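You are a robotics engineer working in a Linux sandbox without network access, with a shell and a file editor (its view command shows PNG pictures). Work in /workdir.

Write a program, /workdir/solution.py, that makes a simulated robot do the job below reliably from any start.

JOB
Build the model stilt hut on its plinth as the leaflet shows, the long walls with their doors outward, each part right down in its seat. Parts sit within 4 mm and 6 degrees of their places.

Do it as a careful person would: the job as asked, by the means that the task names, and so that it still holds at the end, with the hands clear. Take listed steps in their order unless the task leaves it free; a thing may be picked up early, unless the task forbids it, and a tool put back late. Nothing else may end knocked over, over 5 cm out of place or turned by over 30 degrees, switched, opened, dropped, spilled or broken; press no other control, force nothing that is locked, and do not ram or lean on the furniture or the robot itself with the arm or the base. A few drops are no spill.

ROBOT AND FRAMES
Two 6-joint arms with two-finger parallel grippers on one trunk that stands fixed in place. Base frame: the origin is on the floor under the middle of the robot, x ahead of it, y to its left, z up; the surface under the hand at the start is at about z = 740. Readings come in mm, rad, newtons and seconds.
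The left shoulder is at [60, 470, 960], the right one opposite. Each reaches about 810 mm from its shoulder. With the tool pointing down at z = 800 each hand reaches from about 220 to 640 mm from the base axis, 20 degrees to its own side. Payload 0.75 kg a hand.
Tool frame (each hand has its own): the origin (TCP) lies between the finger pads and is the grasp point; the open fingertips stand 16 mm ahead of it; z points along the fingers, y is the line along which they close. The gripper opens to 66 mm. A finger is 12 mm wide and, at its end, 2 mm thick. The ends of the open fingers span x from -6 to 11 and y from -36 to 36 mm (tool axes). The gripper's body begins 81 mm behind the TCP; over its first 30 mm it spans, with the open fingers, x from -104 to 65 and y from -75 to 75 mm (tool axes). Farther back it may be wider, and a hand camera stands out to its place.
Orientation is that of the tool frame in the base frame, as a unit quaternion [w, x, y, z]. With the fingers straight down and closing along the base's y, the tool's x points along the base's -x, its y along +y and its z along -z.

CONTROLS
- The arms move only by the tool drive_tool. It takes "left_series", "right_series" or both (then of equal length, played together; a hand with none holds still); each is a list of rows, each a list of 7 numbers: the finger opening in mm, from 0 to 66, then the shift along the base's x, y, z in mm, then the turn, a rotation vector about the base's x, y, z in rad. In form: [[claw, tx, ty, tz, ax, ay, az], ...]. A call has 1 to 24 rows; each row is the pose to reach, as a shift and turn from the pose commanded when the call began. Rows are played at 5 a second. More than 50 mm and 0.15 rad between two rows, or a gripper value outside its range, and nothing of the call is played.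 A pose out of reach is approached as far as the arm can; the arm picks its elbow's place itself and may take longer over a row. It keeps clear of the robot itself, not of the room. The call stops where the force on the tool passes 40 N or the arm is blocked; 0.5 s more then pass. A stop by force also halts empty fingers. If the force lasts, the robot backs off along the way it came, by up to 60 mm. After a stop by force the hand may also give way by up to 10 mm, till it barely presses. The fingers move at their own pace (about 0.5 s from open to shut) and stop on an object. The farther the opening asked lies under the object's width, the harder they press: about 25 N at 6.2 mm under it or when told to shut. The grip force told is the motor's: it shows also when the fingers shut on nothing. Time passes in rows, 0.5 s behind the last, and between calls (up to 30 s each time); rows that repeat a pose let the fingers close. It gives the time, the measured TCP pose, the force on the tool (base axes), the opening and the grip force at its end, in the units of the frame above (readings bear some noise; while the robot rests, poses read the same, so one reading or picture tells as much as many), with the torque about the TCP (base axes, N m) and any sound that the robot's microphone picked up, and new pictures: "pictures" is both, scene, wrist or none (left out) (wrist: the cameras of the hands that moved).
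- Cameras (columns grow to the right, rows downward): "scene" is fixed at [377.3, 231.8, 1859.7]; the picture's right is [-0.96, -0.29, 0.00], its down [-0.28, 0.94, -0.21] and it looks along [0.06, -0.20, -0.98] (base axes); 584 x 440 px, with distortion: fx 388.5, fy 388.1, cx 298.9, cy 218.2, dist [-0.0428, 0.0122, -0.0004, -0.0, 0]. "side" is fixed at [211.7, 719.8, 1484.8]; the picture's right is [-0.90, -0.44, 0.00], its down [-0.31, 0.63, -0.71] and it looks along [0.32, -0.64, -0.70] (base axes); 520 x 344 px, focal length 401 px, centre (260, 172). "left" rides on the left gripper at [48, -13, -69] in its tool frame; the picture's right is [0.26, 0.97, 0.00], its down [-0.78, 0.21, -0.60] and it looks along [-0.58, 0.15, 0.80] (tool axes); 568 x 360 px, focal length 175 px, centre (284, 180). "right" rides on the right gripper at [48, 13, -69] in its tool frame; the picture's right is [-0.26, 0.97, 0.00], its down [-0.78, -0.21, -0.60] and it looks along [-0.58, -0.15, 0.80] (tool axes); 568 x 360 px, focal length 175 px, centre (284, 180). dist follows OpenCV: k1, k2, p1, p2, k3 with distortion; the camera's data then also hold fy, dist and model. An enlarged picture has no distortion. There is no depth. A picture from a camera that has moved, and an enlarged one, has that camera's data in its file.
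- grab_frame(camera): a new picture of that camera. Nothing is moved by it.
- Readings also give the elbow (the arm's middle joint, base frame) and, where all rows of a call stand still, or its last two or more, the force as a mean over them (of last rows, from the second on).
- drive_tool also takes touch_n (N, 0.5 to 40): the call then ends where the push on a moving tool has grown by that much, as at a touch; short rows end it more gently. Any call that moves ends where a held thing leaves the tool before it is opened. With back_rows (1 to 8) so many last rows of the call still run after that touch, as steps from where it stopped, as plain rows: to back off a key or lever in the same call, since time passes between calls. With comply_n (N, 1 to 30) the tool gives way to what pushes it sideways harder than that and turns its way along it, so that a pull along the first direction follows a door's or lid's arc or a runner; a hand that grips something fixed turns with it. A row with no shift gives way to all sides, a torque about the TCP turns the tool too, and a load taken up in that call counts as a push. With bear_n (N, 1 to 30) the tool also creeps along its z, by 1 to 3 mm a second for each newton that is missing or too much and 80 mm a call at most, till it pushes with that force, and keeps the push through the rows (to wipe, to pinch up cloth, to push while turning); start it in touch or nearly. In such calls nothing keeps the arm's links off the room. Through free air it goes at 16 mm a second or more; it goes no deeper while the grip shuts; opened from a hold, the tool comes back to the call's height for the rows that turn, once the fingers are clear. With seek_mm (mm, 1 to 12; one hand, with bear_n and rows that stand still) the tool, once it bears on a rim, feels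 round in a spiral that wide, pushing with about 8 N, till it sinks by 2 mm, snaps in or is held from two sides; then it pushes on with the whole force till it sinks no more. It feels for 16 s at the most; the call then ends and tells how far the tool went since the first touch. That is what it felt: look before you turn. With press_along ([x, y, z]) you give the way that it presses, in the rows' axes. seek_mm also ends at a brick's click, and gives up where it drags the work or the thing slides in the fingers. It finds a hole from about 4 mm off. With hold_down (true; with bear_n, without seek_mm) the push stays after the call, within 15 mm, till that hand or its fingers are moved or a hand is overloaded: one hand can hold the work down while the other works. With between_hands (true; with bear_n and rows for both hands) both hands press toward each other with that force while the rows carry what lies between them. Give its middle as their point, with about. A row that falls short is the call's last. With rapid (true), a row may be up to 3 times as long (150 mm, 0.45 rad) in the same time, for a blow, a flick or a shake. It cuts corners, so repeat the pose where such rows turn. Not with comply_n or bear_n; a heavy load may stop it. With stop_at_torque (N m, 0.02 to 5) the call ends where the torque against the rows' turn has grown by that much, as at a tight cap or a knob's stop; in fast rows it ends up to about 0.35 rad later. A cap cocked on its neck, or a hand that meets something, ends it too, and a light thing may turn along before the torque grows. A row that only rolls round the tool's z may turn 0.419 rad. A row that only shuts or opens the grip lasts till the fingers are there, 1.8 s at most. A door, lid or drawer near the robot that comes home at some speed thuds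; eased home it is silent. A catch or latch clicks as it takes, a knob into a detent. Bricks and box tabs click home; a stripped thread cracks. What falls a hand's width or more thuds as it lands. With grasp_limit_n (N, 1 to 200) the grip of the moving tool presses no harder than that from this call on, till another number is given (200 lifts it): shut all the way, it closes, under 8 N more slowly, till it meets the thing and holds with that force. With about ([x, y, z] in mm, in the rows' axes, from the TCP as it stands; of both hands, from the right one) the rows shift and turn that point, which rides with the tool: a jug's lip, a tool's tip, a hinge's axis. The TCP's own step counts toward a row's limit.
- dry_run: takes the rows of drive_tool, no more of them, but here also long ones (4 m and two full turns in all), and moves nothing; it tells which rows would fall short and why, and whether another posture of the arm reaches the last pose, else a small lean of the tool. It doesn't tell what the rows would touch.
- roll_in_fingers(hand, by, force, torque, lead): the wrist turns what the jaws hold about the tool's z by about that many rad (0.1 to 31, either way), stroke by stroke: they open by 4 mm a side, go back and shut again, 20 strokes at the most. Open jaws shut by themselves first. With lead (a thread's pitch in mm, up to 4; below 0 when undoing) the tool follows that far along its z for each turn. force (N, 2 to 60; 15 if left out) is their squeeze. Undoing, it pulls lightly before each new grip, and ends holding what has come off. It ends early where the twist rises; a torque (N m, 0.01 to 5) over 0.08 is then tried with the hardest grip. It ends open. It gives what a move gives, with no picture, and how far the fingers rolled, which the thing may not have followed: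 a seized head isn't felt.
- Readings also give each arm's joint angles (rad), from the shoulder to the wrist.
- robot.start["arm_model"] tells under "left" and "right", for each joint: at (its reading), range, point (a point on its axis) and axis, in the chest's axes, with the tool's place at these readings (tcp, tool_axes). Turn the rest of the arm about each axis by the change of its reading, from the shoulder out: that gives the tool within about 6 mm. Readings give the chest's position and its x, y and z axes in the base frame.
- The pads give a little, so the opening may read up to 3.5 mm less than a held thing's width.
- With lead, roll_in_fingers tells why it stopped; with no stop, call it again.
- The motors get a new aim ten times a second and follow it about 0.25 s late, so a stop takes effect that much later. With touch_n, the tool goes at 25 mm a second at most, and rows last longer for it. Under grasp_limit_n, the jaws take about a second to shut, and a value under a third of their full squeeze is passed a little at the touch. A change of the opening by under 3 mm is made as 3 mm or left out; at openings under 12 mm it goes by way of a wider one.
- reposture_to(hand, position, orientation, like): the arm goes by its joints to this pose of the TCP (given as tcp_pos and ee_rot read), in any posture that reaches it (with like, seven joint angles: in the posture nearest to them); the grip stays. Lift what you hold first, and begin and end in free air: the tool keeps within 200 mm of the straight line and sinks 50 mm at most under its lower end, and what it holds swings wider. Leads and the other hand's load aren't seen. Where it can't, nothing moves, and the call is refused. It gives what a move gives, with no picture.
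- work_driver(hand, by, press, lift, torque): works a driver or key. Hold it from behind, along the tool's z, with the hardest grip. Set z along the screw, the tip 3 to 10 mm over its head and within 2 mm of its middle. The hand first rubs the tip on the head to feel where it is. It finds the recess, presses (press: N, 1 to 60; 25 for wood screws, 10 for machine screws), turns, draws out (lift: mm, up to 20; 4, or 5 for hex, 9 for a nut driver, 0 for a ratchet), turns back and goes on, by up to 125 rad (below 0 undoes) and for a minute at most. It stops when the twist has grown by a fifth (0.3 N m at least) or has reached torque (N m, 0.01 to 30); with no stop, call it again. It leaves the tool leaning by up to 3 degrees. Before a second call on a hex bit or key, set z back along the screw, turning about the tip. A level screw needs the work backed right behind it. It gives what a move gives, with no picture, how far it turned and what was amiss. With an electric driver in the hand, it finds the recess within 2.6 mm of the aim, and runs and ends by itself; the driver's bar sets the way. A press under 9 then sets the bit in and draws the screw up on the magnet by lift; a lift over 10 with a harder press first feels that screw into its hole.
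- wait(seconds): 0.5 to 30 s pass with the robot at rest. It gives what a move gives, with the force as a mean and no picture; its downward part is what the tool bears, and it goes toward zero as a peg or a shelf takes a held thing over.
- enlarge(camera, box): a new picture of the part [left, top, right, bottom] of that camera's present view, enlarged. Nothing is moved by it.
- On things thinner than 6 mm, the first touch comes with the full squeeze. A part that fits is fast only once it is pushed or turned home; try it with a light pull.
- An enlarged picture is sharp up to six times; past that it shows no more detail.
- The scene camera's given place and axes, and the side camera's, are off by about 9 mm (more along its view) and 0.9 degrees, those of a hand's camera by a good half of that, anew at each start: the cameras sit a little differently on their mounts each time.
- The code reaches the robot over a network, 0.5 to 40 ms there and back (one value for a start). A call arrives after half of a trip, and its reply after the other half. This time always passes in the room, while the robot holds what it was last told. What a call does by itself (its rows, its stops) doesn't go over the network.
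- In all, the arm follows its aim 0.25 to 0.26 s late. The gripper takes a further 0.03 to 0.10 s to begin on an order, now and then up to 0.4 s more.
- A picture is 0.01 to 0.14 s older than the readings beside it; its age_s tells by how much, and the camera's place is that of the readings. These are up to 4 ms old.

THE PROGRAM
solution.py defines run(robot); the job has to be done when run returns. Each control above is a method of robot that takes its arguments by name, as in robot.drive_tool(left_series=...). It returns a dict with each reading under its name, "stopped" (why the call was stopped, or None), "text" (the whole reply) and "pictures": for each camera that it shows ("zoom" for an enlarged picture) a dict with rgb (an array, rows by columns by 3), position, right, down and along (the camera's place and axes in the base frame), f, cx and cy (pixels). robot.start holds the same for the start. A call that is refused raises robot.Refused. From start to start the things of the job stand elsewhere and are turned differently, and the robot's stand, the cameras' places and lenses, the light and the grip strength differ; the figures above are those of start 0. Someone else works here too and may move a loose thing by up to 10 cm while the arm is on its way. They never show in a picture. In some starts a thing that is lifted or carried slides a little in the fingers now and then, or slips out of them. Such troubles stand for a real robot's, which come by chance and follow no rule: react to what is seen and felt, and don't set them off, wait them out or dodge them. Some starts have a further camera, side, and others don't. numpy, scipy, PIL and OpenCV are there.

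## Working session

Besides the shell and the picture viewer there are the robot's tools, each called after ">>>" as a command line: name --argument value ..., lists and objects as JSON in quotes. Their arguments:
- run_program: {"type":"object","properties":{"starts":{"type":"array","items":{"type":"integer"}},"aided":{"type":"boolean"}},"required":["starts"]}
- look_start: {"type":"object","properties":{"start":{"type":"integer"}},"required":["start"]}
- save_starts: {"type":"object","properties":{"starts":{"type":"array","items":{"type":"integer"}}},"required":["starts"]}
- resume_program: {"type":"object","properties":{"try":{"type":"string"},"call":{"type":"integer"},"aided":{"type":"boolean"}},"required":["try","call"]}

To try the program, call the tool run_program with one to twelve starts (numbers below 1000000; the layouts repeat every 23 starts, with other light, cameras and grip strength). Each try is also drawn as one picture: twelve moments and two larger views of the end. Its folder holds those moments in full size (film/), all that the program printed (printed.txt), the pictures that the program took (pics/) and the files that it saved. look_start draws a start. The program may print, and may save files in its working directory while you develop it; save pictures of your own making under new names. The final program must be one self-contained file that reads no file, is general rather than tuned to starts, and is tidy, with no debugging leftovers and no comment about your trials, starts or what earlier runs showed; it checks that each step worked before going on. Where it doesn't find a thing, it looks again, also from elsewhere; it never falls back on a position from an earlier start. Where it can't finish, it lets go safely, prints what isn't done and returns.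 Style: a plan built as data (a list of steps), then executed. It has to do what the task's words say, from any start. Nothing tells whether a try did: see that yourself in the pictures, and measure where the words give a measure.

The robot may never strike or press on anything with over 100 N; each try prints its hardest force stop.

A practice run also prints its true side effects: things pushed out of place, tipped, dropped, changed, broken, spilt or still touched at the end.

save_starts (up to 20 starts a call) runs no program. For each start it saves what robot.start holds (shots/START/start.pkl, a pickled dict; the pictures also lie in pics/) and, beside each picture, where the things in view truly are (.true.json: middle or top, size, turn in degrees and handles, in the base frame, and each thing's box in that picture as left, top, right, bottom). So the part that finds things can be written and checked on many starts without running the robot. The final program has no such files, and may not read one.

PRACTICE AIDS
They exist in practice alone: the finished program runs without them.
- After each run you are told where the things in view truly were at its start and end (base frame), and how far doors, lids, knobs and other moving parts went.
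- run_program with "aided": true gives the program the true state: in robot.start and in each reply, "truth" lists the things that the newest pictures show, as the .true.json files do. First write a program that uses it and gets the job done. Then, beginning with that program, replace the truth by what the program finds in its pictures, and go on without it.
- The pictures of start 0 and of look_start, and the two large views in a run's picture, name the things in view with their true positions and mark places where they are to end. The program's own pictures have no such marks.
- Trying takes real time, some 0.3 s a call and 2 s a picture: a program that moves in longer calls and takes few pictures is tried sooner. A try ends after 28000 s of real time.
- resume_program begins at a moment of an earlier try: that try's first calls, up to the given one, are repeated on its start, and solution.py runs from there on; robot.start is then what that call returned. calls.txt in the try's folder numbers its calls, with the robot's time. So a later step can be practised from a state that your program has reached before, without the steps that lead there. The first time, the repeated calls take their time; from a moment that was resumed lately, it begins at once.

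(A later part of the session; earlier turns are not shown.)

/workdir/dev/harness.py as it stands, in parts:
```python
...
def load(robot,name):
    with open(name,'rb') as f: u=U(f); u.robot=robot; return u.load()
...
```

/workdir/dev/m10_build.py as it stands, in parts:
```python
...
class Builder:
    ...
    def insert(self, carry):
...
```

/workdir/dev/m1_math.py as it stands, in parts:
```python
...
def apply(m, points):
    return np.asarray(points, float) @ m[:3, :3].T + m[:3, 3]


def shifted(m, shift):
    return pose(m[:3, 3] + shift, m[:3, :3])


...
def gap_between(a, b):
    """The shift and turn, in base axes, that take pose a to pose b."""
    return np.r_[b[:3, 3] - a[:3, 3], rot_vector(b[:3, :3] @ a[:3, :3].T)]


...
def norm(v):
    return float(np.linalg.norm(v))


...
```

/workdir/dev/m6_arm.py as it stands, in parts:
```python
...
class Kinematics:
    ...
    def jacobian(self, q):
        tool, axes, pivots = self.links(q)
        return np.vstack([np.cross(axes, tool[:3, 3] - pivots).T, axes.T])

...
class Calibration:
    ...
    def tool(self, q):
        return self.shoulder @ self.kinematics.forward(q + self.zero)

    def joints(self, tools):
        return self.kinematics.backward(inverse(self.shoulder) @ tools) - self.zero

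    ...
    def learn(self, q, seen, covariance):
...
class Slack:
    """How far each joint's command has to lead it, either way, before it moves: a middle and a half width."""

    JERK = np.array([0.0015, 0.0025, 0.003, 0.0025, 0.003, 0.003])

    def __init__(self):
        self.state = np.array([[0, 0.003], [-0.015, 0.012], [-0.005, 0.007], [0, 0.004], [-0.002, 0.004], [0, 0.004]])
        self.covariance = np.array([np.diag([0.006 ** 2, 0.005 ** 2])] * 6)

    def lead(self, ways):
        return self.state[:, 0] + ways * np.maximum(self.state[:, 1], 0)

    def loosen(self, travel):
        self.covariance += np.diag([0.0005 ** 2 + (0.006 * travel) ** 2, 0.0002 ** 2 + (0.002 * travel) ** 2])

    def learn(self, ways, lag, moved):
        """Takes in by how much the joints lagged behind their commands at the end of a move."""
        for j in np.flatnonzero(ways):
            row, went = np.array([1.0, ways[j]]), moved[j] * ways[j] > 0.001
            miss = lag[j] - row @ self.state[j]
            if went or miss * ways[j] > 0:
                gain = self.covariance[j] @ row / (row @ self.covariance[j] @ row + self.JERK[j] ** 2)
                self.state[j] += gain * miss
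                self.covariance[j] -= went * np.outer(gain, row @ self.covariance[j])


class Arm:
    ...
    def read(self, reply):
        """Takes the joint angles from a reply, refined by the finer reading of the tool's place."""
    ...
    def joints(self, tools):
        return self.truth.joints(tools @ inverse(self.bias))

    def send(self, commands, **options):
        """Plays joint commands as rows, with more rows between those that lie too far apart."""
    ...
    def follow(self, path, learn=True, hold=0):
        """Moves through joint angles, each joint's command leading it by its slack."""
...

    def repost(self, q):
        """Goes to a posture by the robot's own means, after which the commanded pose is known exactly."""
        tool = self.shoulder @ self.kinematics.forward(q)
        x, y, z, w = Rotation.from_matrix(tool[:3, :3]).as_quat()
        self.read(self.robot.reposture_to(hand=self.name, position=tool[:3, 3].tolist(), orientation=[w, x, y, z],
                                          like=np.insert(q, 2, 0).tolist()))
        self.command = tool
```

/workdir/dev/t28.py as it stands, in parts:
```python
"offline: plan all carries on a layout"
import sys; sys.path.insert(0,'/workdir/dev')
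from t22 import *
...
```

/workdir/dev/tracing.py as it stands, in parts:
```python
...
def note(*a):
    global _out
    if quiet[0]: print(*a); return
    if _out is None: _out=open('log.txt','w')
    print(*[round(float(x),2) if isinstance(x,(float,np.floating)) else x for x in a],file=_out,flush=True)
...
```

```bash
cd /workdir; cat > dev/t29.py <<'EOF'
import sys; sys.path.insert(0,'dev')
from m10_build import *
import pickle
L=pickle.load(open('runs/023_start7/log.pkl','rb'))
np.set_printoptions(precision=1,suppress=True,linewidth=200)
c0=None
for i,l in enumerate(L[:110]):
    if i==0: c0=l['cmd']; p0=l['p']; q0=l['q']; qc0=l['qc']
    print('%-5s'%l['tag'],l['cmd'][:3,3]-c0[:3,3],l['p'][:3,3]-p0[:3,3],(l['qc']-l['q'])*1e3,(l['q']-q0)*1e3,np.array(l['f']))
EOF
python3 dev/t29.py
```

```text
zero  [0. 0. 0.] [0. 0. 0.] [ 2.4 -2.1 -5.9 -2.5  1.5 -1.7] [0. 0. 0. 0. 0. 0.] [ 0.8 -1.   4.5]
zero  [0. 0. 0.] [-0.1  0.1 -0.1] [ 2.5 -2.2 -6.2 -2.4  1.4 -1.7] [-0.1  0.   0.3 -0.   0.1 -0. ] [ 0.2 -0.5  3.6]
zero  [0. 0. 0.] [-0.3  0.1 -0.1] [ 2.4 -1.8 -6.9 -2.5  1.5 -1.7] [ 0.1 -0.4  1.   0.  -0.   0. ] [ 1.  -0.2  3.8]
zero  [0. 0. 0.] [-0.4  0.2 -0.2] [ 2.5 -1.8 -7.1 -2.5  1.4 -1.7] [-0.  -0.3  1.2 -0.   0.1 -0. ] [ 0.3 -1.3  3.3]
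zero  [0. 0. 0.] [-0.4  0.2 -0.4] [ 2.9 -2.3 -7.1 -3.   1.3 -1.6] [-0.5  0.2  1.2  0.5  0.1 -0.2] [ 0.4 -0.1  2.9]
zero  [0. 0. 0.] [-0.5  0.2 -0.5] [ 2.9 -2.4 -7.3 -3.4  1.4 -1.5] [-0.5  0.3  1.4  0.9  0.1 -0.2] [-0.8  0.2  2.5]
ax0   [1. 0. 0.] [-0.5  0.4 -1.5] [  2.1  -2.3 -11.6  -3.    3.8  -2.5] [-0.7  2.8  1.6  0.5 -1.  -0.2] [-3.8  1.1  2.7]
ax0   [2. 0. 0.] [-0.5  1.  -2.5] [  0.3  -1.9 -15.8   1.6   5.1  -3.3] [ 0.1  5.1  1.9 -4.  -0.9 -0.5] [-7.7  4.2  0.6]
ax0   [3. 0. 0.] [-0.5  1.  -2.6] [ -0.6   0.3 -19.3   1.3   5.3  -0.7] [-0.   5.6  1.3 -3.8  0.3 -4.1] [-7.6  4.   0.4]
ax0   [4. 0. 0.] [ 0.6  0.5 -1.6] [ -1.6   1.8 -17.9   1.3   3.8  -1.7] [-0.   6.7 -4.2 -3.8  3.2 -4.1] [-8.3  3.3 -1.2]
ax0   [5. 0. 0.] [ 1.6  0.  -1.9] [ -2.8  -0.3 -15.9   1.5   2.4  -2.3] [  0.1  11.6 -10.3  -3.9   6.   -4.4] [-8.2  3.7  0.3]
ax0   [6. 0. 0.] [ 1.8 -0.1 -2.2] [ -3.6   1.1 -19.3   1.2   4.   -1.7] [  0.   12.8 -11.   -3.7   5.8  -6. ] [-8.6  3.3  0.3]
ax0   [7. 0. 0.] [ 2.9 -0.6 -2.7] [ -4.6  -0.4 -18.8   1.2   5.2  -2.7] [  0.   17.  -15.6  -3.7   6.   -6. ] [-7.4  3.8 -1.2]
ax0   [8. 0. 0.] [ 4.1 -1.1 -2.1] [ -5.5  -0.3 -16.7   1.3   3.3  -3.7] [ -0.1  19.7 -21.8  -3.7   9.4  -6.1] [-8.9  4.3 -0.9]
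ax0   [7. 0. 0.] [ 4.2 -1.1 -2.3] [ -4.5  -3.9 -11.8   1.3   1.5  -2.7] [ -0.1  20.6 -22.6  -3.7   9.7  -6.1] [-7.2  2.6  0. ]
ax0   [6. 0. 0.] [ 4.3 -1.1 -2.3] [-3.  -6.7 -7.5  0.8  0.2 -1.5] [ -0.6  20.7 -22.8  -3.3   9.6  -6.2] [-3.6  0.7  0.9]
ax0   [5. 0. 0.] [ 4.3 -1.1 -2.4] [-2.  -9.6 -3.5  0.8 -1.1 -0.5] [ -0.6  20.8 -22.7  -3.3   9.5  -6.2] [ 0.4 -0.8  2.4]
ax0   [4. 0. 0.] [ 3.4 -0.5 -3.9] [ -0.7 -12.4  -4.7   0.9   1.3   0.5] [ -0.9  21.  -17.4  -3.4   5.7  -6.3] [ 4.2 -0.8  1.4]
ax0   [3. 0. 0.] [ 2.2  0.  -5.1] [  0.3 -14.8  -5.7   0.8   1.9   1.5] [ -0.9  20.7 -12.3  -3.3   3.7  -6.3] [ 5.4 -2.5  1.2]
ax0   [2. 0. 0.] [ 1.8  0.3 -5.5] [  1.5 -17.3  -3.4   0.9   0.9   2.6] [ -1.1  20.5 -10.6  -3.4   3.3  -6.3] [ 6.1 -2.7  1.1]
ax0   [1. 0. 0.] [ 0.9  0.7 -6.2] [  2.4 -19.7  -2.5   1.   -0.4   3.6] [-1.  20.2 -7.4 -3.5  3.3 -6.3] [ 7.5 -2.5 -0.1]
ax0   [0. 0. 0.] [ 0.3  0.2 -6.7] [  1.6 -22.6   0.1   1.1  -0.8   2.6] [ 0.8 20.5 -6.  -3.6  2.3 -4.3] [ 6.8 -3.7 -1.4]
ax0   [1. 0. 0.] [ 0.2  0.1 -6.7] [ -0.  -19.9  -4.1   1.4   0.6   1.9] [ 1.4 20.4 -5.9 -3.9  2.3 -4.6] [ 4.9 -2.1 -1.1]
ax0   [2. 0. 0.] [ 0.1  0.1 -6.7] [ -1.1 -17.1  -8.3   1.4   1.8   0.9] [ 1.5 20.3 -5.7 -3.8  2.4 -4.6] [ 4.3 -1.8 -1.1]
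ax0   [3. 0. 0.] [ 0.2  0.1 -6.6] [ -2.  -14.3 -12.2   1.4   3.2  -0.1] [ 1.4 20.2 -5.9 -3.9  2.4 -4.6] [-0.7  0.6 -1.4]
ax0   [4. 0. 0.] [ 0.7 -0.2 -6.2] [ -3.4 -11.6 -14.8   2.1   4.9  -1.3] [ 1.8 20.1 -7.3 -4.5  2.1 -4.5] [-5.5  2.4 -1.9]
ax0   [5. 0. 0.] [ 2.  -0.4 -5.2] [ -3.2  -8.9 -15.    1.6   6.3  -0.9] [  0.6  20.2 -11.2  -4.1   2.2  -5.9] [-6.8  2.9 -0.9]
ax0   [6. 0. 0.] [ 2.2 -0.5 -5.1] [ -4.2  -6.7 -18.    1.6   7.2  -1.9] [  0.6  20.6 -12.3  -4.1   2.6  -5.9] [-7.2  1.7 -1.1]
ax0   [7. 0. 0.] [ 3.7 -0.8 -3.5] [ -4.6  -3.9 -16.3   2.    5.9  -2.8] [ -0.   20.6 -18.1  -4.4   5.3  -6. ] [-7.8  2.2 -0.7]
ax0   [8. 0. 0.] [ 4.6 -0.4 -2.8] [ -3.8  -1.5 -17.3   2.    5.4  -2.6] [ -1.8  20.9 -21.2  -4.5   7.3  -7.1] [-9.4  3.8 -0.3]
ax1   [8. 1. 0.] [ 5.2  0.6 -2.6] [ -3.1  -2.9 -14.4   1.9   4.1  -1. ] [ -4.7  21.  -22.3  -4.3   7.9 -10.9] [-6.6  2.3  0.5]
ax1   [8. 2. 0.] [ 5.3  0.6 -2.6] [ -5.2  -4.2 -12.4   1.9   3.6  -3.2] [ -4.8  21.1 -22.4  -4.4   7.8 -10.9] [-5.3  1.4  0.8]
ax1   [8. 3. 0.] [ 5.5  0.9 -2.7] [ -6.7  -6.1 -10.1   2.    2.8  -3.7] [ -5.6  21.8 -22.9  -4.4   8.  -12.7] [-0.9 -0.4  1.1]
ax1   [8. 4. 0.] [ 5.6  1.6 -2.8] [-7.  -7.3 -8.7  1.8  2.  -4.3] [ -7.5  21.8 -22.5  -4.2   8.1 -14.3] [ 2.5 -2.1  2.2]
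ax1   [8. 5. 0.] [ 6.4  3.4 -3. ] [-4.7 -8.8 -7.   2.1  1.6 -0.9] [-12.   22.2 -22.5  -4.5   8.  -20. ] [ 1.8 -1.9  2.4]
ax1   [8. 6. 0.] [ 6.9  4.3 -3.1] [-4.2 -9.9 -5.8  2.   1.9 -1.7] [-14.7  22.1 -21.9  -4.3   7.1 -21.4] [ 2.9 -2.3  1.8]
ax1   [8. 7. 0.] [ 7.2  6.  -3.2] [ -2.3 -10.8  -4.8   1.8   0.8   1.2] [-18.9  21.9 -21.1  -4.1   7.5 -26.5] [ 1.7 -1.2  2.1]
ax1   [8. 8. 0.] [ 7.7  7.  -3.3] [ -1.7 -12.2  -2.9   1.7   0.4   0.4] [-21.7  22.1 -21.2  -4.    7.4 -28. ] [ 4.  -0.6  0.9]
ax1   [8. 7. 0.] [ 7.6  7.1 -3.3] [  0.7 -10.9  -4.9   1.7   0.9   2.6] [-21.8  22.  -21.   -4.    7.5 -28. ] [ 1.8 -0.5  0.4]
ax1   [8. 6. 0.] [ 7.5  7.1 -3.4] [ 2.8 -9.9 -6.9  1.7  1.4  4.9] [-21.7  22.1 -20.8  -4.    7.6 -28. ] [0.3 0.2 1.1]
ax1   [8. 5. 0.] [ 7.2  6.6 -3.4] [ 3.6 -8.6 -8.8  1.7  1.9  6. ] [-20.2  22.  -20.6  -4.1   7.7 -26.8] [ 1.6 -0.9  1.4]
ax1   [8. 4. 0.] [ 6.9  5.3 -3.4] [  2.6  -7.8 -10.1   1.7   2.6   4.4] [-17.1  22.4 -21.2  -4.1   7.6 -23. ] [-1.4  1.4  0.1]
ax1   [8. 3. 0.] [ 6.2  3.7 -3.2] [  0.7  -6.2 -11.8   1.5   3.    3.4] [-12.9  22.  -21.2  -3.9   7.8 -19.8] [-2.3  2.   0.6]
ax1   [8. 2. 0.] [ 6.   3.3 -3.2] [  1.7  -5.  -13.6   1.5   3.6   5.4] [-11.7  21.9 -21.2  -3.9   7.8 -19.5] [-1.2  1.3  1.8]
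ax1   [8. 1. 0.] [ 5.5  2.1 -3.5] [  0.4  -4.3 -15.6   2.1   4.8   2.5] [ -8.3  22.4 -21.1  -4.5   7.2 -14.5] [-6.2  3.   0.3]
ax1   [8. 0. 0.] [ 5.1  1.6 -3.3] [  1.2  -2.6 -17.7   1.9   5.    3.2] [ -6.8  21.9 -20.8  -4.4   7.6 -12.9] [-7.   3.5 -0.6]
ax1   [8. 1. 0.] [ 5.5  1.4 -2.9] [ -1.   -3.9 -14.2   1.9   4.    1. ] [ -6.8  22.  -22.5  -4.3   8.1 -12.9] [-8.1  3.4  0.3]
ax1   [8. 2. 0.] [ 5.5  1.4 -2.8] [ -3.2  -5.2 -11.7   1.9   2.   -1.2] [ -6.8  22.1 -23.1  -4.3   9.4 -12.9] [-7.4  3.4  0. ]
ax1   [8. 3. 0.] [ 5.6  1.4 -2.8] [-5.4 -6.9 -9.1  2.1  0.9 -2.3] [ -6.8  22.7 -24.   -4.5   9.9 -14.1] [-4.4  2.1  0. ]
ax1   [8. 4. 0.] [ 5.7  1.5 -2.8] [-7.4 -8.1 -7.2  2.2  0.4 -4.4] [ -7.   22.7 -24.1  -4.6   9.8 -14.2] [-0.7 -0.3  0.4]
ax1   [8. 5. 0.] [ 6.6  3.3 -3. ] [-4.7 -9.8 -5.3  2.1  0.1 -0.9] [-12.   23.2 -24.2  -4.5   9.5 -20. ] [ 1.  -0.1  1.3]
ax1   [8. 6. 0.] [ 6.6  3.4 -3.1] [ -6.7 -11.1  -3.6   2.2  -0.5  -3.1] [-12.2  23.3 -24.1  -4.5   9.5 -20. ] [ 1.7 -1.1 -0.1]
ax1   [8. 7. 0.] [ 6.9  4.1 -3.2] [ -6.7 -12.2  -2.5   1.7  -0.6  -4. ] [-14.4  23.2 -23.5  -4.1   9.  -21.3] [ 2.7 -2.7  1. ]
ax1   [8. 8. 0.] [ 6.5  6.  -3.9] [ -5.2 -12.9  -3.9   1.9  -1.3  -2.3] [-18.1  22.8 -20.2  -4.2   9.1 -25.3] [ 5.2 -2.1  2.2]
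ax2   [8. 8. 1.] [ 6.6  6.5 -4. ] [ -4.2 -14.4  -5.7   2.1   1.6  -0.6] [-19.2  22.9 -20.   -4.4   9.2 -27. ] [ 2.7 -1.8  0.9]
ax2   [8. 8. 2.] [ 6.6  6.7 -4. ] [ -3.4 -15.8  -7.4   1.5   4.4  -0.7] [-20.   22.8 -19.8  -3.8   9.3 -26.8] [ 1.7 -0.8 -1.5]
ax2   [8. 8. 3.] [ 6.6  6.8 -3.9] [ -3.2 -16.9  -9.    1.6   7.3  -0.7] [-20.2  22.6 -19.8  -3.9   9.4 -26.8] [ 1.7 -1.  -2.3]
ax2   [8. 8. 4.] [ 5.7  7.3 -4. ] [ -3.3 -18.6 -10.6   2.3   5.1  -0.4] [-20.1  22.9 -19.8  -4.7  14.6 -27.2] [ 1.9 -1.  -3.4]
ax2   [8. 8. 5.] [ 4.8  7.6 -3.9] [ -3.4 -20.  -11.8   2.2   3.1  -0.3] [-20.   22.8 -20.1  -4.6  19.5 -27.2] [-2.5  0.9 -3.7]
ax2   [8. 8. 6.] [ 4.9  7.6 -3.7] [ -3.4 -21.1 -13.2   2.3   6.   -0.3] [-20.   22.6 -20.4  -4.6  19.6 -27.3] [ 1.8 -0.9 -3.4]
ax2   [8. 8. 7.] [ 4.4  7.9 -3.4] [ -3.  -22.3 -14.    1.9   4.4  -0.6] [-20.4  22.4 -21.2  -4.2  24.1 -26.9] [-0.9  0.8 -4.5]
ax2   [8. 8. 8.] [ 4.5  7.8 -2.8] [ -3.1 -23.  -14.5   1.8   6.4  -0.6] [-20.3  21.8 -22.3  -4.2  25.2 -26.8] [-0.9  0.4 -5.2]
ax2   [8. 8. 7.] [ 4.7  7.7 -2.6] [ -3.1 -21.9 -11.7   1.8   2.3  -0.7] [-20.3  22.  -23.4  -4.2  26.3 -26.8] [-0.4  0.  -4.1]
ax2   [8. 8. 6.] [ 4.8  7.7 -2.4] [ -3.1 -20.1 -10.    1.9  -0.5  -0.7] [-20.3  21.6 -23.6  -4.3  26.1 -26.8] [-0.7 -0.3 -3.3]
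ax2   [8. 8. 5.] [ 4.9  7.7 -2.3] [ -3.  -18.2  -8.6   2.   -3.1  -0.7] [-20.4  21.  -23.3  -4.3  25.7 -26.8] [ 0.3 -0.8 -1.4]
ax2   [8. 8. 4.] [ 5.7  7.3 -2.4] [ -3.  -17.3  -6.5   1.8  -1.9  -0.7] [-20.4  21.5 -23.8  -4.1  21.5 -26.9] [ 4.1 -2.  -0.3]
ax2   [8. 8. 3.] [ 5.8  7.3 -2.4] [ -3.  -15.5  -5.5   1.8  -4.1  -0.7] [-20.4  21.2 -23.3  -4.1  20.8 -26.9] [ 0.5 -1.3 -0.6]
ax2   [8. 8. 2.] [ 6.1  7.1 -2.3] [ -3.1 -14.3  -3.3   1.8  -5.8  -0.7] [-20.3  21.4 -24.   -4.2  19.6 -26.8] [ 1.5 -0.6 -0.2]
ax2   [8. 8. 1.] [ 7.4  6.7 -2.3] [ -2.8 -12.4  -2.5   1.9  -1.3  -0.7] [-20.6  20.9 -23.2  -4.2  12.1 -26.9] [ 4.3 -0.9  1.6]
ax2   [8. 8. 0.] [ 7.4  6.7 -2.3] [ -2.8 -11.   -0.9   1.9  -4.3  -0.7] [-20.6  20.9 -23.2  -4.2  12.1 -26.9] [ 3.7 -2.2  1. ]
ax2   [8. 8. 1.] [ 7.3  6.7 -2.4] [ -2.9 -12.5  -2.7   1.8  -1.4  -0.7] [-20.5  21.  -23.   -4.1  12.1 -26.9] [ 1.7 -1.8  0.7]
ax2   [8. 8. 2.] [ 7.3  6.8 -2.4] [ -2.7 -13.9  -4.3   1.9   1.5  -0.6] [-20.7  21.  -23.   -4.2  12.2 -26.9] [ 2.  -1.8  0.9]
ax2   [8. 8. 3.] [ 7.3  6.8 -2.4] [ -2.7 -15.3  -5.8   1.9   4.5  -0.6] [-20.7  21.  -23.   -4.2  12.2 -26.9] [ 2.  -0.5 -1.2]
ax2   [8. 8. 4.] [ 6.9  7.  -2.4] [ -2.6 -16.7  -7.5   1.8   5.4  -0.6] [-20.7  20.9 -22.9  -4.2  14.2 -26.9] [ 1.4 -1.7 -0.5]
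ax2   [8. 8. 5.] [ 6.3  7.3 -2.2] [ -2.6 -17.7  -9.1   2.1   5.   -0.6] [-20.8  20.6 -22.9  -4.4  17.7 -26.9] [-0.8  0.4 -2.7]
ax2   [8. 8. 6.] [ 5.8  7.5 -2.1] [ -2.6 -19.1 -10.3   2.    4.5  -0.6] [-20.8  20.6 -23.3  -4.3  21.1 -26.9] [ 1.  -1.3 -3.7]
ax2   [8. 8. 7.] [ 5.4  7.6 -2. ] [ -2.8 -20.1 -12.1   2.1   5.9  -0.6] [-20.5  20.2 -23.   -4.5  22.7 -26.9] [ 3.  -1.7 -3.4]
ax2   [8. 8. 8.] [ 4.6  8.  -1.9] [ -2.8 -21.5 -13.3   2.3   3.5  -0.2] [-20.6  20.3 -23.5  -4.6  28.1 -27.3] [-0.5 -0.3 -4.7]
down  [8. 8. 5.] [ 5.   7.8 -1.8] [ -2.9 -17.7  -7.7   2.3  -4.1  -0.3] [-20.5  20.5 -24.3  -4.7  26.8 -27.3] [ 0.  -0.6 -1.9]
down  [8. 8. 2.] [ 7.2  6.8 -1.5] [ -2.9 -12.8  -2.8   2.1  -1.3  -0.3] [-20.5  19.9 -24.4  -4.4  15.  -27.3] [ 0.6 -0.9  1.3]
down  [ 8.  8. -1.] [ 7.6  6.9 -2.9] [-2.5 -8.5 -3.5  2.4  0.4  0.5] [-20.9  19.9 -19.1  -4.7   4.5 -28.1] [ 2.2 -0.5  2.7]
down  [ 8.  8. -4.] [ 7.4  6.8 -4.9] [-2.7 -4.6 -5.7  2.1  2.1  0.5] [-20.7  20.3 -12.4  -4.3  -6.1 -28.1] [ 1.1 -0.3  3.9]
down  [ 8.  8. -7.] [ 7.4  6.9 -5.9] [-2.6 -0.2 -4.8  2.3 -1.1  0.4] [-20.8  20.3  -8.9  -4.6 -11.8 -28.1] [ 0.2 -0.2  4. ]
down  [  8.   8. -10.] [ 7.8  6.7 -8.7] [-2.6 -1.3 -2.4  2.2 -2.8  0.4] [-20.8  25.9  -7.   -4.5 -18.9 -28.1] [ 0.5 -0.1  3.5]
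down  [  8.   8. -13.] [  8.4   6.5 -11.7] [-2.6 -2.4 -0.6  2.4 -2.3  0.4] [-20.8  31.6  -4.5  -4.6 -28.2 -28.1] [-0.3 -0.2  3.6]
down  [  8.   8. -16.] [  8.1   6.7 -15. ] [-2.4 -2.4 -2.   2.4 -1.1  0.4] [-20.9  36.2   0.9  -4.6 -38.1 -28.2] [1.5 0.5 4.1]
down  [  8.   8. -19.] [  8.2   6.5 -18.6] [-2.7 -3.7 -1.8  2.3 -0.5  0.3] [-20.7  42.3   4.8  -4.5 -47.5 -28.1] [ 1.5 -0.7  3.7]
down  [  8.   8. -22.] [  7.8   6.6 -21.3] [-2.8 -3.  -2.1  2.2 -1.7  0.2] [-20.6  46.4   9.   -4.4 -55.  -28.1] [ 0.4 -0.7  4.3]
zero  [  8.   8. -22.] [  7.7   6.6 -21.7] [-2.9 -3.3 -3.   2.2 -0.8  0.2] [-20.5  46.7  10.   -4.4 -55.9 -28.1] [1.  0.3 4.2]
zero  [  8.   8. -22.] [  7.6   6.7 -21.8] [-2.8 -3.4 -3.3  2.2 -0.9  0.2] [-20.6  46.8  10.2  -4.4 -55.9 -28.1] [0.4 0.1 2.9]
zero  [  8.   8. -22.] [  7.4   6.9 -22. ] [-2.6 -3.6 -3.7  2.3 -1.3  0.3] [-20.8  47.   10.7  -4.4 -55.5 -28.2] [0.4 0.2 3.7]
zero  [  8.   8. -22.] [  7.4   7.  -22.1] [-2.4 -3.8 -3.8  2.3 -1.2  0.3] [-21.   47.2  10.8  -4.5 -55.5 -28.2] [0.5 0.4 3.5]
zero  [  8.   8. -22.] [  7.3   7.  -22.3] [-2.5 -4.1 -4.1  2.3 -1.2  0.3] [-20.9  47.5  11.   -4.5 -55.6 -28.2] [-0.5  0.3  2.7]
zero  [  8.   8. -22.] [  7.2   7.1 -22.4] [-2.4 -3.4 -5.6  2.4  0.7  0.3] [-21.   46.8  12.6  -4.5 -57.4 -28.2] [-0.6 -0.2  3.2]
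up8   [  8.   8. -10.] [  3.2   9.  -22. ] [ -2.1 -23.9 -18.1   2.5   7.7   0.5] [-21.3  48.5   8.7  -4.7 -29.4 -28.2] [-0.7 -0.1 -4.6]
dn8   [  8.   8. -22.] [  6.6   7.2 -22.9] [-2.7 -4.1 -6.3  2.4 -1.1  0.3] [-20.7  47.5  13.2  -4.6 -55.7 -28.2] [ 2.4 -0.2  3. ]
up8   [  8.   8. -10.] [  3.4   8.7 -20.9] [ -2.3 -22.5 -15.9   2.    4.3   0.1] [-21.1  47.1   6.6  -4.2 -26.  -27.8] [ 0.  -1.1 -5.4]
dn8   [  8.   8. -22.] [  6.3   7.4 -23. ] [-2.4 -4.  -7.   2.2 -1.4 -0.1] [-20.9  47.4  13.9  -4.4 -55.3 -27.8] [ 2.  -1.3  2.7]
up8   [  8.   8. -10.] [  4.2   8.6 -20.2] [ -1.9 -22.5 -13.2   2.4   3.8   0.1] [-21.5  47.1   3.8  -4.6 -25.5 -27.9] [-1.6  0.5 -4.5]
dn8   [  8.   8. -22.] [  6.8   7.4 -22.4] [-2.1 -3.3 -5.8  2.4 -1.4  0.4] [-21.3  46.7  12.7  -4.5 -55.3 -28.3] [ 2.8 -0.8  2.7]
up8   [  8.   8. -10.] [  3.2   9.  -21.5] [ -1.7 -22.4 -18.4   2.    7.5   0.7] [-21.7  47.    9.   -4.3 -29.2 -28.4] [-0.7 -0.1 -4.9]
dn8   [  8.   8. -22.] [  7.5   7.1 -21.6] [-2.1 -3.8 -1.9  2.4 -4.4  0.4] [-21.3  47.2   8.8  -4.5 -52.4 -28.3] [-1.4  0.7  3.3]
up8   [  8.   8. -10.] [  3.1   9.  -21.4] [ -1.6 -22.4 -17.9   1.8   6.1   0.3] [-21.8  47.    8.5  -4.  -27.8 -28. ] [ 0.7 -0.9 -5. ]
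dn8   [  8.   8. -22.] [  7.6   6.9 -22.2] [-2.5 -5.5 -1.6  2.6 -3.4  0.2] [-20.9  48.9   8.5  -4.7 -53.4 -28.2] [-1.   1.5  3.3]
up8   [  8.   8. -10.] [  4.2   8.7 -21.3] [ -1.3 -25.2 -13.    1.9   4.3   0.3] [-22.   49.8   3.6  -4.1 -26.  -28. ] [-1.1  0.3 -5.7]
dn8   [  8.   8. -22.] [  8.2   6.7 -21.8] [-2.4 -5.4 -0.1  2.4 -3.   0.4] [-21.   48.8   7.   -4.6 -53.8 -28.3] [ 1.4 -0.4  3.5]
up8   [  8.   8. -10.] [  4.    8.8 -21.3] [ -1.3 -24.2 -14.7   1.9   5.9   0.3] [-22.1  48.8   5.4  -4.1 -27.5 -28. ] [ 0.8 -0.8 -4.7]
dn8   [  8.   8. -22.] [  8.1   6.8 -21.3] [-1.9 -4.5  0.1  2.  -4.2  0.5] [-21.5  47.9   6.8  -4.1 -52.5 -28.4] [ 1.4 -1.1  3.3]
up8   [  8.   8. -10.] [  4.9   8.4 -20.1] [ -1.4 -24.  -10.4   2.    3.1   0.3] [-22.   48.7   1.   -4.2 -24.8 -28. ] [-0.6  0.5 -4.2]
dn8   [  8.   8. -22.] [  8.1   6.6 -21.4] [-2.3 -5.2  0.9  2.1 -4.7  0.9] [-21.   48.5   6.   -4.2 -52.1 -28.8] [ 1.9 -0.5  3.2]
```

```bash
cd /workdir; python3 - <<'EOF'
import re
p='dev/m6_arm.py'; s=open(p).read()
s=s.replace('''    def repost(self, q):''','''    def creep(self, goal, point, care):
        """One short step toward a pose with only those joints whose jerk costs less than it gains; care weighs the misses."""
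        now, slope = self.hand.world, self.kinematics.jacobian(self.q + self.truth.zero)
        slope[:3] += np.cross(slope[3:].T, now[:3, :3] @ point).T
        miss = np.r_[apply(goal, point) - apply(now, point), gap_between(now, goal)[3:]] * care
        slope *= care[:, None]
        jerks, options = np.square(slope * self.slack.JERK).sum(0), []
        for used in itertools.product((0, 1), repeat=6):
            step = np.linalg.lstsq(slope * used, miss, rcond=None)[0] * used
            options.append((np.square(miss - slope @ step).sum() + jerks @ used, step))
        step = min(options, key=lambda option: option[0])[1]
        ways, start = np.sign(step), self.q
        if not ways.any():
            return False
        commands = [start + share * step + self.slack.lead(ways) for share in (0.5, 1.0)]
        if not self.send(commands):
            self.slack.learn(ways, commands[-1] - self.q, self.q - start)
        self.last = step, self.q - start, commands[-1] - self.q  # dev
        return True

    def repost(self, q):''')
s=s.replace("JERK = np.array([0.0015, 0.0025, 0.003, 0.0025, 0.003, 0.003])","JERK = np.array([0.0018, 0.0015, 0.0022, 0.002, 0.0017, 0.002])")
open(p,'w').write(s)
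EOF
cat > solution.py <<'EOF'
import sys; sys.path.insert(0,'/workdir/dev')
from m10_build import *
import pickle, kin0
def run(robot):
    a=Arm(robot,'left'); rng=np.random.default_rng(0); a.repost(a.q); log=[]; res=[]
    care=1/np.array([.4,.4,1.5,.8*DEG,.8*DEG,.7*DEG])
    for P in (kin0.tool([430,300,900],-20,0),kin0.tool([520,50,900],0,35),kin0.tool([470,-10,900],-90,35,180),kin0.tool([540,20,900],-45,45)):
        foot=P[:3,:3].T@np.array([0,0,-35.])
        q=a.truth.joints(shifted(P,(0,0,25))); a.follow(list(np.linspace(a.q,q,20)[1:]))
        for it in range(6):
            M=shifted(P,np.r_[rng.normal(size=2)*3,0])
            a.follow([a.joints(shifted(M,(0,0,h))) for h in (10,20,25,25,18,10,5,0)])
            errs=[]
            for k in range(5):
                errs.append(apply(a.hand.world,foot)-apply(M,foot))
                if norm(errs[-1]*(1,1,.3))<.4 or not a.creep(M,foot,care): break
                log.append(a.last)
            e=apply(a.hand.world,foot)-apply(M,foot); o=gap_between(M,a.hand.world)[3:]/DEG; d=[]
            for h in (3,6,10):
                M2=shifted(M,(0,0,-h)); a.creep(M2,foot,care); log.append(a.last); d.append(apply(a.hand.world,foot)-apply(M2,foot))
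            note(k,errs[0],e,o,*d,gap_between(M,a.hand.world)[3:]/DEG); res.append(np.r_[k,errs[0],e,o,d[0],d[1],d[2]])
    print(np.sqrt(np.mean(np.square(res),0)).round(2).tolist())
    pickle.dump(log,open('log.pkl','wb'))
EOF
```

```text
(no output)
```

>>> run_program --starts '[7]'

```text
start 7: the program ran to its end; ended at 234 s after 196 calls; force stops 0; side effects: none; picture: runs/024_start7/film.png
truly, at the start (base frame, mm): hut plinth middle [492.0, 90.0, 755.0], turned -88.0 degrees; dark stilt middle [339.0, 299.0, 782.0], turned -91.0 degrees; dark stilt middle [338.0, 253.0, 782.0], turned -91.0 degrees; dark stilt middle [337.0, 207.0, 782.0], turned -91.0 degrees; dark stilt middle [336.0, 161.0, 782.0], turned -91.0 degrees; dark beam middle [435.0, 254.0, 754.0], turned -90.0 degrees; deck board middle [613.0, 409.0, 747.0], turned -161.0 degrees; long wall middle [322.0, -176.0, 768.0], turned 96.0 degrees; white end wall middle [452.0, -69.0, 764.0], turned -107.0 degrees; roof half middle [540.0, -147.0, 762.0], turned -83.0 degrees; white railing middle [346.0, -4.0, 756.0], turned 0.0 degrees; dark beam middle [454.0, 306.0, 754.0], turned -103.0 degrees; deck board middle [369.0, 484.0, 747.0], turned 88.0 degrees; long wall middle [277.0, -24.0, 768.0], turned -81.0 degrees; white end wall middle [427.0, -120.0, 764.0], turned -103.0 degrees; roof half middle [559.0, -257.0, 762.0], turned -162.0 degrees
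truly, at the end (base frame, mm): hut plinth middle [492.0, 90.0, 755.0], turned -88.0 degrees; dark stilt middle [339.0, 299.0, 782.0], turned -91.0 degrees; dark stilt middle [338.0, 253.0, 782.0], turned -91.0 degrees; dark stilt middle [337.0, 207.0, 782.0], turned -91.0 degrees; dark stilt middle [336.0, 161.0, 782.0], turned -91.0 degrees; dark beam middle [435.0, 254.0, 754.0], turned -90.0 degrees; deck board middle [613.0, 409.0, 747.0], turned -161.0 degrees; long wall middle [322.0, -176.0, 768.0], turned 96.0 degrees; white end wall middle [452.0, -69.0, 764.0], turned -107.0 degrees; roof half middle [540.0, -147.0, 762.0], turned -83.0 degrees; white railing middle [346.0, -4.0, 756.0], turned 0.0 degrees; dark beam middle [454.0, 306.0, 754.0], turned -103.0 degrees; deck board middle [369.0, 484.0, 747.0], turned 88.0 degrees; long wall middle [277.0, -24.0, 768.0], turned -81.0 degrees; white end wall middle [427.0, -120.0, 764.0], turned -103.0 degrees; roof half middle [559.0, -257.0, 762.0], turned -162.0 degrees
[3.54, 1.1, 1.32, 2.12, 0.43, 0.55, 0.74, 0.33, 0.3, 0.27, 0.88, 0.86, 1.47, 0.69, 0.54, 1.27, 0.62, 0.57, 1.25]
```

```bash
cd /workdir; cat runs/024_start7/log.txt | cut -c1-200; python3 - <<'EOF'
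import pickle, numpy as np
np.set_printoptions(precision=1,suppress=True,linewidth=200)
L=pickle.load(open('runs/024_start7/log.pkl','rb'))
for l in L[42:84]: print(*[x*1e3 for x in l])
EOF
```

```text
4 [0.81 0.67 1.9 ] [ 0.15 -0.19  0.25] [-0.23 -0.08  0.06] [ 0.69 -0.57 -1.1 ] [-0.06  0.41 -1.43] [0.22 0.25 0.1 ] [ 0.28  0.63 -0.1 ]
4 [ 0.76 -0.67 -0.6 ] [ 0.22 -0.17  0.07] [ 0.14  0.07 -0.05] [-1.29  0.6  -0.04] [-0.14 -0.47  0.16] [ 0.45  0.41 -1.62] [0.84 0.74 0.28]
4 [ 1.29 -0.55  1.06] [ 0.62 -0.18 -0.09] [0.02 0.22 0.14] [ 0.11  0.37 -0.35] [1.12 0.07 1.67] [-0.42  0.47  0.9 ] [0.61 0.92 0.2 ]
2 [-1.25 -0.45 -0.93] [-0.23 -0.16  1.06] [-0.03 -0.3  -0.04] [ 1.17 -0.72  0.69] [-0.02 -0.36 -1.11] [ 0.73 -0.69 -0.29] [ 0.26 -0.09  0.09]
4 [-2.87 -2.33 -1.97] [-0.5   0.62  0.42] [ 0.55 -0.75 -0.21] [0.62 0.18 0.13] [-0.51  0.94  0.47] [0.08 0.5  0.22] [ 0.78 -0.24 -0.01]
4 [-0.8   0.57 -2.09] [ 0.   -0.06 -1.28] [-0.22 -0.09 -0.3 ] [-2.07  1.17 -1.15] [-0.28  0.23  0.58] [-0.65  0.43 -0.28] [ 0.2   0.74 -0.2 ]
4 [-0.5   1.19 -1.  ] [-0.8  -0.41  0.21] [-0.    0.1  -0.18] [ 1.04 -0.72  0.16] [ 0.26 -0.01  1.48] [ 0.03  0.45 -0.26] [ 0.64  0.25 -0.08]
4 [ 0.99 -2.45  1.32] [ 0.27 -0.53  1.98] [0.61 0.45 0.53] [-0.11 -1.27  2.68] [-0.17 -0.02 -1.17] [-0.34  0.   -0.58] [ 0.32 -0.05 -0.13]
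3 [ 0.74 -0.07 -0.81] [-0.   -0.06  1.1 ] [-0.09  0.07  0.21] [ 0.52 -2.24  1.47] [ 0.59  0.76 -1.18] [-0.01  0.93 -2.1 ] [0.69 0.41 0.34]
4 [-0.95  1.14 -1.1 ] [-0.06  0.65 -1.03] [-0.4  -0.17 -0.06] [ 1.22 -1.26  1.82] [ 0.64 -1.03  1.89] [ 0.4   0.05 -0.69] [-0.01 -0.03 -0.4 ]
4 [ 0.7   1.33 -2.5 ] [0.24 0.79 0.49] [-0.09  0.17  0.15] [ 0.67 -0.37 -0.26] [-0.01 -0.1  -1.12] [-0.42 -0.05  1.53] [0.05 0.54 0.21]
4 [-1.07 -1.07 -2.62] [ 0.41  0.5  -0.  ] [ 0.1  -0.51  0.38] [ 0.54 -0.88  0.28] [-0.16  0.35 -1.1 ] [-0.66  0.45 -1.19] [0.71 0.15 0.36]
3 [-0.75  1.43 -6.4 ] [ 0.28  0.19 -0.32] [-0.22  0.14  0.29] [0.11 0.27 2.48] [-0.47 -0.24 -0.51] [-0.43 -0.25 -0.92] [ 0.01  0.46 -0.2 ]
2 [-0.79 -0.61  0.5 ] [-0.15 -0.35  0.2 ] [ 0.1   0.11 -0.03] [-1.12  0.94 -0.82] [-1.2  -0.34  0.32] [ 0.52  1.51 -3.01] [0.61 0.2  0.31]
2 [-0.98  0.24 -1.38] [-0.14 -0.36 -0.33] [ 0.09 -0.04  0.06] [-1.08  0.94 -2.06] [-0.36  0.57 -0.9 ] [-0.25  0.39 -0.5 ] [0.   0.03 0.12]
4 [-1.12  1.75 -3.13] [-0.34 -0.02 -0.39] [-0.38 -0.03 -0.1 ] [-0.51  1.08 -3.72] [-0.21 -0.13 -2.07] [-0.97  0.24 -2.18] [-0.2   0.09 -0.37]
4 [ 1.05  2.63 -2.72] [ 0.46  0.56 -1.38] [-0.56  0.34  0.07] [-1.66  0.75 -1.88] [-2.15  1.02 -3.23] [-1.12  0.85 -2.41] [-0.22  0.85 -0.21]
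1 [ 0.57  2.11 -2.42] [ 0.24 -0.11 -0.1 ] [-0.79 -0.25  0.26] [-0.09  0.22 -2.52] [-0.09  0.22  0.48] [ 0.47 -0.14 -0.08] [-0.47 -0.04  0.24]
4 [-0.23 -0.82 -0.27] [ 0.73 -0.41  0.39] [ 0.12 -0.29  0.06] [ 0.35  0.63 -0.38] [0.26 0.74 0.42] [-0.39  0.04 -0.8 ] [-0.04  0.75 -0.27]
4 [ 1.28  1.86 -1.27] [-0.99 -1.83  0.9 ] [-0.54 -0.02 -0.69] [-0.56 -0.7   0.73] [ 0.14 -0.13  0.82] [ 0.9  -0.48  0.98] [-0.23  0.01 -0.03]
4 [-0.07 -0.41 -0.15] [-0.56 -0.89 -0.12] [-0.27  0.16 -0.34] [-0.59  0.35  0.34] [ 0.35  1.25 -0.58] [1.16 0.8  0.67] [-0.02 -0.26  0.05]
3 [-0.73 -0.32 -2.  ] [-0.21  0.13 -0.02] [-0.24 -0.57 -0.5 ] [-0.05 -0.38 -0.29] [-0.86  0.05 -1.47] [-0.05  0.53  0.48] [ 0.02 -0.26 -0.29]
4 [-1.47  1.04 -1.  ] [-0.49  0.13 -0.57] [-0.18 -0.31 -0.17] [-0.75 -0.62 -0.21] [ 0.18 -0.29  0.21] [-0.5   0.84 -1.12] [-0.   -0.15  0.03]
2 [-1.46 -0.55 -1.83] [-0.15 -0.22  0.11] [-0.09 -0.33  0.  ] [-0.4  -0.42  0.5 ] [-1.22 -0.17 -1.32] [-1.22 -0.22  0.6 ] [ 0.18  0.12 -0.05]
[ 0.  10.9  0.   0.  -6.3  3.6] [-0.2 11.7  0.4  0.2 -4.1 -0.2] [ 0.2 -4.6 -4.9 -0.8 -5.5  5.9]
[ 0.   0.   0.   0.  -5.7  0. ] [ 0.3 -0.2 -4.5 -0.3 -2.2  1.4] [  0.8 -18.2  -5.5  -6.5  -5.6   2.3]
[ 0.   2.4  0.   0.   0.  -2.9] [ 0.1  5.9 -0.6 -1.4 -0.2 -3.5] [ 1.  -9.1 -9.4 -5.4  0.8  1.5]
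[ 0.  -4.5 -0.   2.7  2.5  0. ] [-0.2 -0.5  2.6 -0.3  1.8  4. ] [  1.3 -36.1 -12.6  -0.2   5.2  -0.1]
[ 0.  -6.3  0.   2.7  0.   2.6] [ 0.3 -0.2 -0.4  3.8  1.7 11.7] [  0.8 -41.8  -9.6  -1.8  -0.8  -2.5]
[  0.   -5.4  -0.    0.   -2.7 -16. ] [  0.4  -4.4  -2.7   3.2   0.2 -18.8] [  0.7 -42.1  -7.3  -9.2  -6.2   3.8]
[ 0.   6.3 -0.  -6.5 -2.4  8.5] [ -0.1   7.4  -0.7 -10.3  -7.2   9.7] [ 1.2 -8.3 -9.3 -6.6  0.8  2.4]
[0.  4.3 0.  3.3 3.3 0. ] [ 0.1  1.8  0.9  1.7  2.7 -1.3] [  1.   -4.9 -10.9   0.2   5.7   4.1]
[ 0.   9.   0.   0.  -3.   5.6] [-0.2 10.5 -1.7 -0.3 -0.5 -0.4] [ 1.3 -8.4 -8.3 -4.6 -5.2  9.2]
[ 0.  -0.   0.   0.  11.8  0. ] [-0.7 -0.1 -1.3 -0.1 15.6  0.4] [  0.6 -25.9  -3.9  -4.8   0.9   3.8]
[ 0.   0.   0.   2.8 -2.7  0. ] [-0.1  0.2 -7.9  8.6  3.3 -0.9] [ -0.1 -26.2   2.6  -6.5 -11.6   5.1]
[ 0.   5.3 -0.  -3.3  0.  -4.9] [ 0.5  7.6 -1.7 -5.9 -0.4 -8.7] [ -0.6 -11.5  -3.6  -6.8  -1.7   6.5]
[0.  0.  0.  0.  2.3 8.6] [-0.4 -0.8 -5.9  0.2  9.2  4.7] [  0.3 -25.6   0.7  -5.9  -3.8   9.9]
[ 0.   0.  -0.   5.3  0.  -3.7] [-0.3 -0.  -3.   7.1  0.9 -1.9] [  0.2 -26.3  -2.3  -4.5  -4.1   2.4]
[0.  7.2 0.  0.  0.  0. ] [ 0.4  0.4  7.3 -0.9 -9.9  5.9] [ -0.6  -2.8 -12.5  -5.    6.8  -0.5]
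[ 0.   9.6 -0.  -4.8  0.   0. ] [ 0.1 11.8 -0.  -4.4 -0.2  0.1] [ -0.2 -10.7  -5.2  -9.1  -2.9   5.3]
[  0.  -15.8  45.1 -17.6 -45.6  26.2] [ -0.4 -13.9  42.4 -14.7 -43.8  19.9] [  0.3 -44.7   6.7 -11.6  -9.4  13.2]
[ 0.  -0.   0.   3.6  0.  -7.4] [-0.   1.7  0.1  0.1 -0.4 -0.1] [ -0.1 -28.   -3.7   0.3  -3.4  -3.4]
[ 0.  -3.9  0.   4.1  2.9 -3.3] [-0.  -4.6  0.8  6.9  8.5 -3. ] [ -0.1 -43.   -4.3  -5.1  -4.6   1.7]
[ 0.  -0.   0.  -3.  -6.1  0. ] [-0.1 -1.3 -0.5 -2.3 -5.   2.8] [  0.  -24.8  -3.  -10.  -10.1   2. ]
[ 0.   6.6  0.   0.  -2.7 -2.9] [  0.4   5.2   0.1  -0.1 -11.7  -1. ] [-0.5 -7.5 -3.6 -6.2 -0.3  0.1]
[ 0.   7.  -0.  -3.5  7.   3.8] [-0.3  9.4  0.5 -8.3  6.8  7.3] [  0.2 -11.   -4.1  -4.7  -0.    4.1]
[ 0.   4.2  0.   4.  -3.6  0. ] [ 0.4  8.4 -0.7  0.2 -0.4  2.9] [ -0.5 -13.3  -2.8   1.  -10.5   1.3]
[ 0.  -0.   0.  -2.5 -6.6  0. ] [ -0.1   0.1   3.4  -5.2 -12.4   5.3] [  0.4 -25.5 -10.7  -5.8   0.4  -1.1]
[ 0.   0.   0.   0.   0.  -3.6] [-0.1 -0.3  0.2 -0.  -1.5 -0. ] [  0.3 -25.2  -7.5  -4.9  -0.   -2.1]
[ 0.  -0.   0.   0.   2.9  0. ] [0. 0. 0. 0. 0. 0.] [  0.2 -25.4  -7.3  -4.9   4.1   3.6]
[ 0.  -0.   0.   0.   2.9  0. ] [-0.1 -0.4 -0.5  1.6  8.2 -0.6] [  0.3 -25.   -6.8  -6.5  -3.4   4.2]
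[ 0.   0.   0.   0.  -4.5  0. ] [-0.2 -0.1 -0.2  0.1 -1.6  0.4] [  0.4 -25.3  -7.1  -5.   -7.1   3.2]
[ 0.   3.8  0.   0.  -4.2  0. ] [ -0.    1.1   1.1  -3.8 -11.6  10.4] [ 0.3 -5.4 -8.4 -1.2  2.5 -6.8]
[ 0.   7.1  0.   2.9  4.2 -7.7] [ 0.5  4.6  0.2  0.2  0.4 -0.2] [-0.2 -4.8 -7.5  0.9  4.7 -7. ]
[ 0. 10.  0.  0.  0. -6.] [-0.3 11.2 -0.5 -1.5 -0.7 -8.2] [ 0.5 -8.1 -6.8 -2.9 -0.3  1.1]
[ 0.  -6.  -0.   8.1  0.  -4.3] [-0.7 -1.6 -0.6  5.   1.6  0. ] [  1.3 -46.6  -6.7   1.9  -2.6  -5. ]
[ 0.  -3.4 -0.   5.4 -3.3 -9.6] [-0.3 -1.3 -1.3 11.1  0.4 -9.3] [  1.  -46.1  -6.   -6.   -7.3  -2. ]
[ 0.  -0.   0.  -4.7 -3.3  0. ] [ 0.8 -1.1 -1.2 -6.9 -3.2  0.1] [ -0.2 -25.   -6.1  -5.7  -4.5   1.8]
[0.  0.  0.  0.  2.5 0. ] [-0.1  0.  -0.1 -2.3  0.2  2.1] [  0.7 -26.2  -7.2  -2.2   3.5  -0.2]
[ 0.  -0.   0.   3.   2.4 -2.9] [-0.4 -0.  -1.   1.7  5.8 -0.5] [  1.1 -26.2  -6.3  -0.2  -1.7  -4.1]
[ 0.   6.5  0.  -0.  -5.3  2.4] [ 0.3  7.3 -0.4 -1.9 -7.5  5.3] [ 0.3 -8.5 -6.9 -2.4 -2.3  2.5]
[0.  5.1 0.  0.  0.  0. ] [ 0.3  6.   0.4  0.6 -0.   2.3] [ 0.3 -8.8 -7.7 -4.9 -1.5 -1.2]
[0.  3.4 0.  0.  0.  0. ] [ 0.2  1.9  0.1  1.2  0.2 -0.8] [ 0.5 -6.6 -7.4 -5.5 -1.7  1.9]
[ 0.  -3.5 -0.  -7.7  3.6  7.3] [-0.4 -3.4 -0.3 -1.9  4.5  5.4] [  0.4 -44.7  -7.  -12.6   0.1   6.5]
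[ 0.   0.  -0.  -4.3  0.   3.8] [  0.1  -0.9   3.1 -10.2  -2.7   8.6] [ -0.1 -25.3 -10.4  -2.    1.    0.2]
[0.  0.  0.  4.1 0.  0. ] [-0.   0.   0.2  7.4 -0.2 -0.1] [  0.1 -26.3  -7.4  -4.3  -1.4   0.8]
```

```bash
cd /workdir; cat > solution.py <<'EOF'
import sys; sys.path.insert(0,'/workdir/dev')
from m10_build import *
import pickle, kin0
def run(robot):
    a=Arm(robot,'left'); rng=np.random.default_rng(0); a.repost(a.q); log=[]
    def go(tag,qc,n=2):
        q0=a.q; a.send([qc]*n); r=a.reply
        tau=a.kinematics.jacobian(a.q).T@np.r_[np.array(r['left_contact_force'])/1e3,r['left_torque']]
        log.append(dict(tag=tag,qc=qc.copy(),q=a.q.copy(),tau=tau))
        note(tag,(a.q-q0)*1e3,(qc-a.q)*1e3,-tau/STIFFNESS*1e3,(-tau/STIFFNESS-(qc-a.q))*1e3)
    np.set_printoptions(precision=1)
    for P in (kin0.tool([520,50,900],0,35),):
        q=a.truth.joints(P); a.follow(list(np.linspace(a.q,q,20)[1:]))
        qc=a.q+np.array([0,-.025,-.007,-.002,0,0])
        go('mid',qc); go('mid',qc)
        for j in (1,1,2,4,3,0):
            for d in (1,-1,1,1,-1,-1,-1,1):
                qc=qc.copy(); qc[j]+=d*[.004,.018,.008,.006,.006,.006][j]; go('q%d%+d'%(j,d),qc)
    pickle.dump(log,open('log.pkl','wb'))
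EOF
```

```text
(no output)
```

>>> run_program --starts '[7]'

```text
start 7: the program ran to its end; ended at 52 s after 52 calls; force stops 0; side effects: none; picture: runs/025_start7/film.png
truly, at the start (base frame, mm): hut plinth middle [492.0, 90.0, 755.0], turned -88.0 degrees; dark stilt middle [339.0, 299.0, 782.0], turned -91.0 degrees; dark stilt middle [338.0, 253.0, 782.0], turned -91.0 degrees; dark stilt middle [337.0, 207.0, 782.0], turned -91.0 degrees; dark stilt middle [336.0, 161.0, 782.0], turned -91.0 degrees; dark beam middle [435.0, 254.0, 754.0], turned -90.0 degrees; deck board middle [613.0, 409.0, 747.0], turned -161.0 degrees; long wall middle [322.0, -176.0, 768.0], turned 96.0 degrees; white end wall middle [452.0, -69.0, 764.0], turned -107.0 degrees; roof half middle [540.0, -147.0, 762.0], turned -83.0 degrees; white railing middle [346.0, -4.0, 756.0], turned 0.0 degrees; dark beam middle [454.0, 306.0, 754.0], turned -103.0 degrees; deck board middle [369.0, 484.0, 747.0], turned 88.0 degrees; long wall middle [277.0, -24.0, 768.0], turned -81.0 degrees; white end wall middle [427.0, -120.0, 764.0], turned -103.0 degrees; roof half middle [559.0, -257.0, 762.0], turned -162.0 degrees
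truly, at the end (base frame, mm): hut plinth middle [492.0, 90.0, 755.0], turned -88.0 degrees; dark stilt middle [339.0, 299.0, 782.0], turned -91.0 degrees; dark stilt middle [338.0, 253.0, 782.0], turned -91.0 degrees; dark stilt middle [337.0, 207.0, 782.0], turned -91.0 degrees; dark stilt middle [336.0, 161.0, 782.0], turned -91.0 degrees; dark beam middle [435.0, 254.0, 754.0], turned -90.0 degrees; deck board middle [613.0, 409.0, 747.0], turned -161.0 degrees; long wall middle [322.0, -176.0, 768.0], turned 96.0 degrees; white end wall middle [452.0, -69.0, 764.0], turned -107.0 degrees; roof half middle [540.0, -147.0, 762.0], turned -83.0 degrees; white railing middle [346.0, -4.0, 756.0], turned 0.0 degrees; dark beam middle [454.0, 306.0, 754.0], turned -103.0 degrees; deck board middle [369.0, 484.0, 747.0], turned 88.0 degrees; long wall middle [277.0, -24.0, 768.0], turned -81.0 degrees; white end wall middle [427.0, -120.0, 764.0], turned -103.0 degrees; roof half middle [559.0, -257.0, 762.0], turned -162.0 degrees
```

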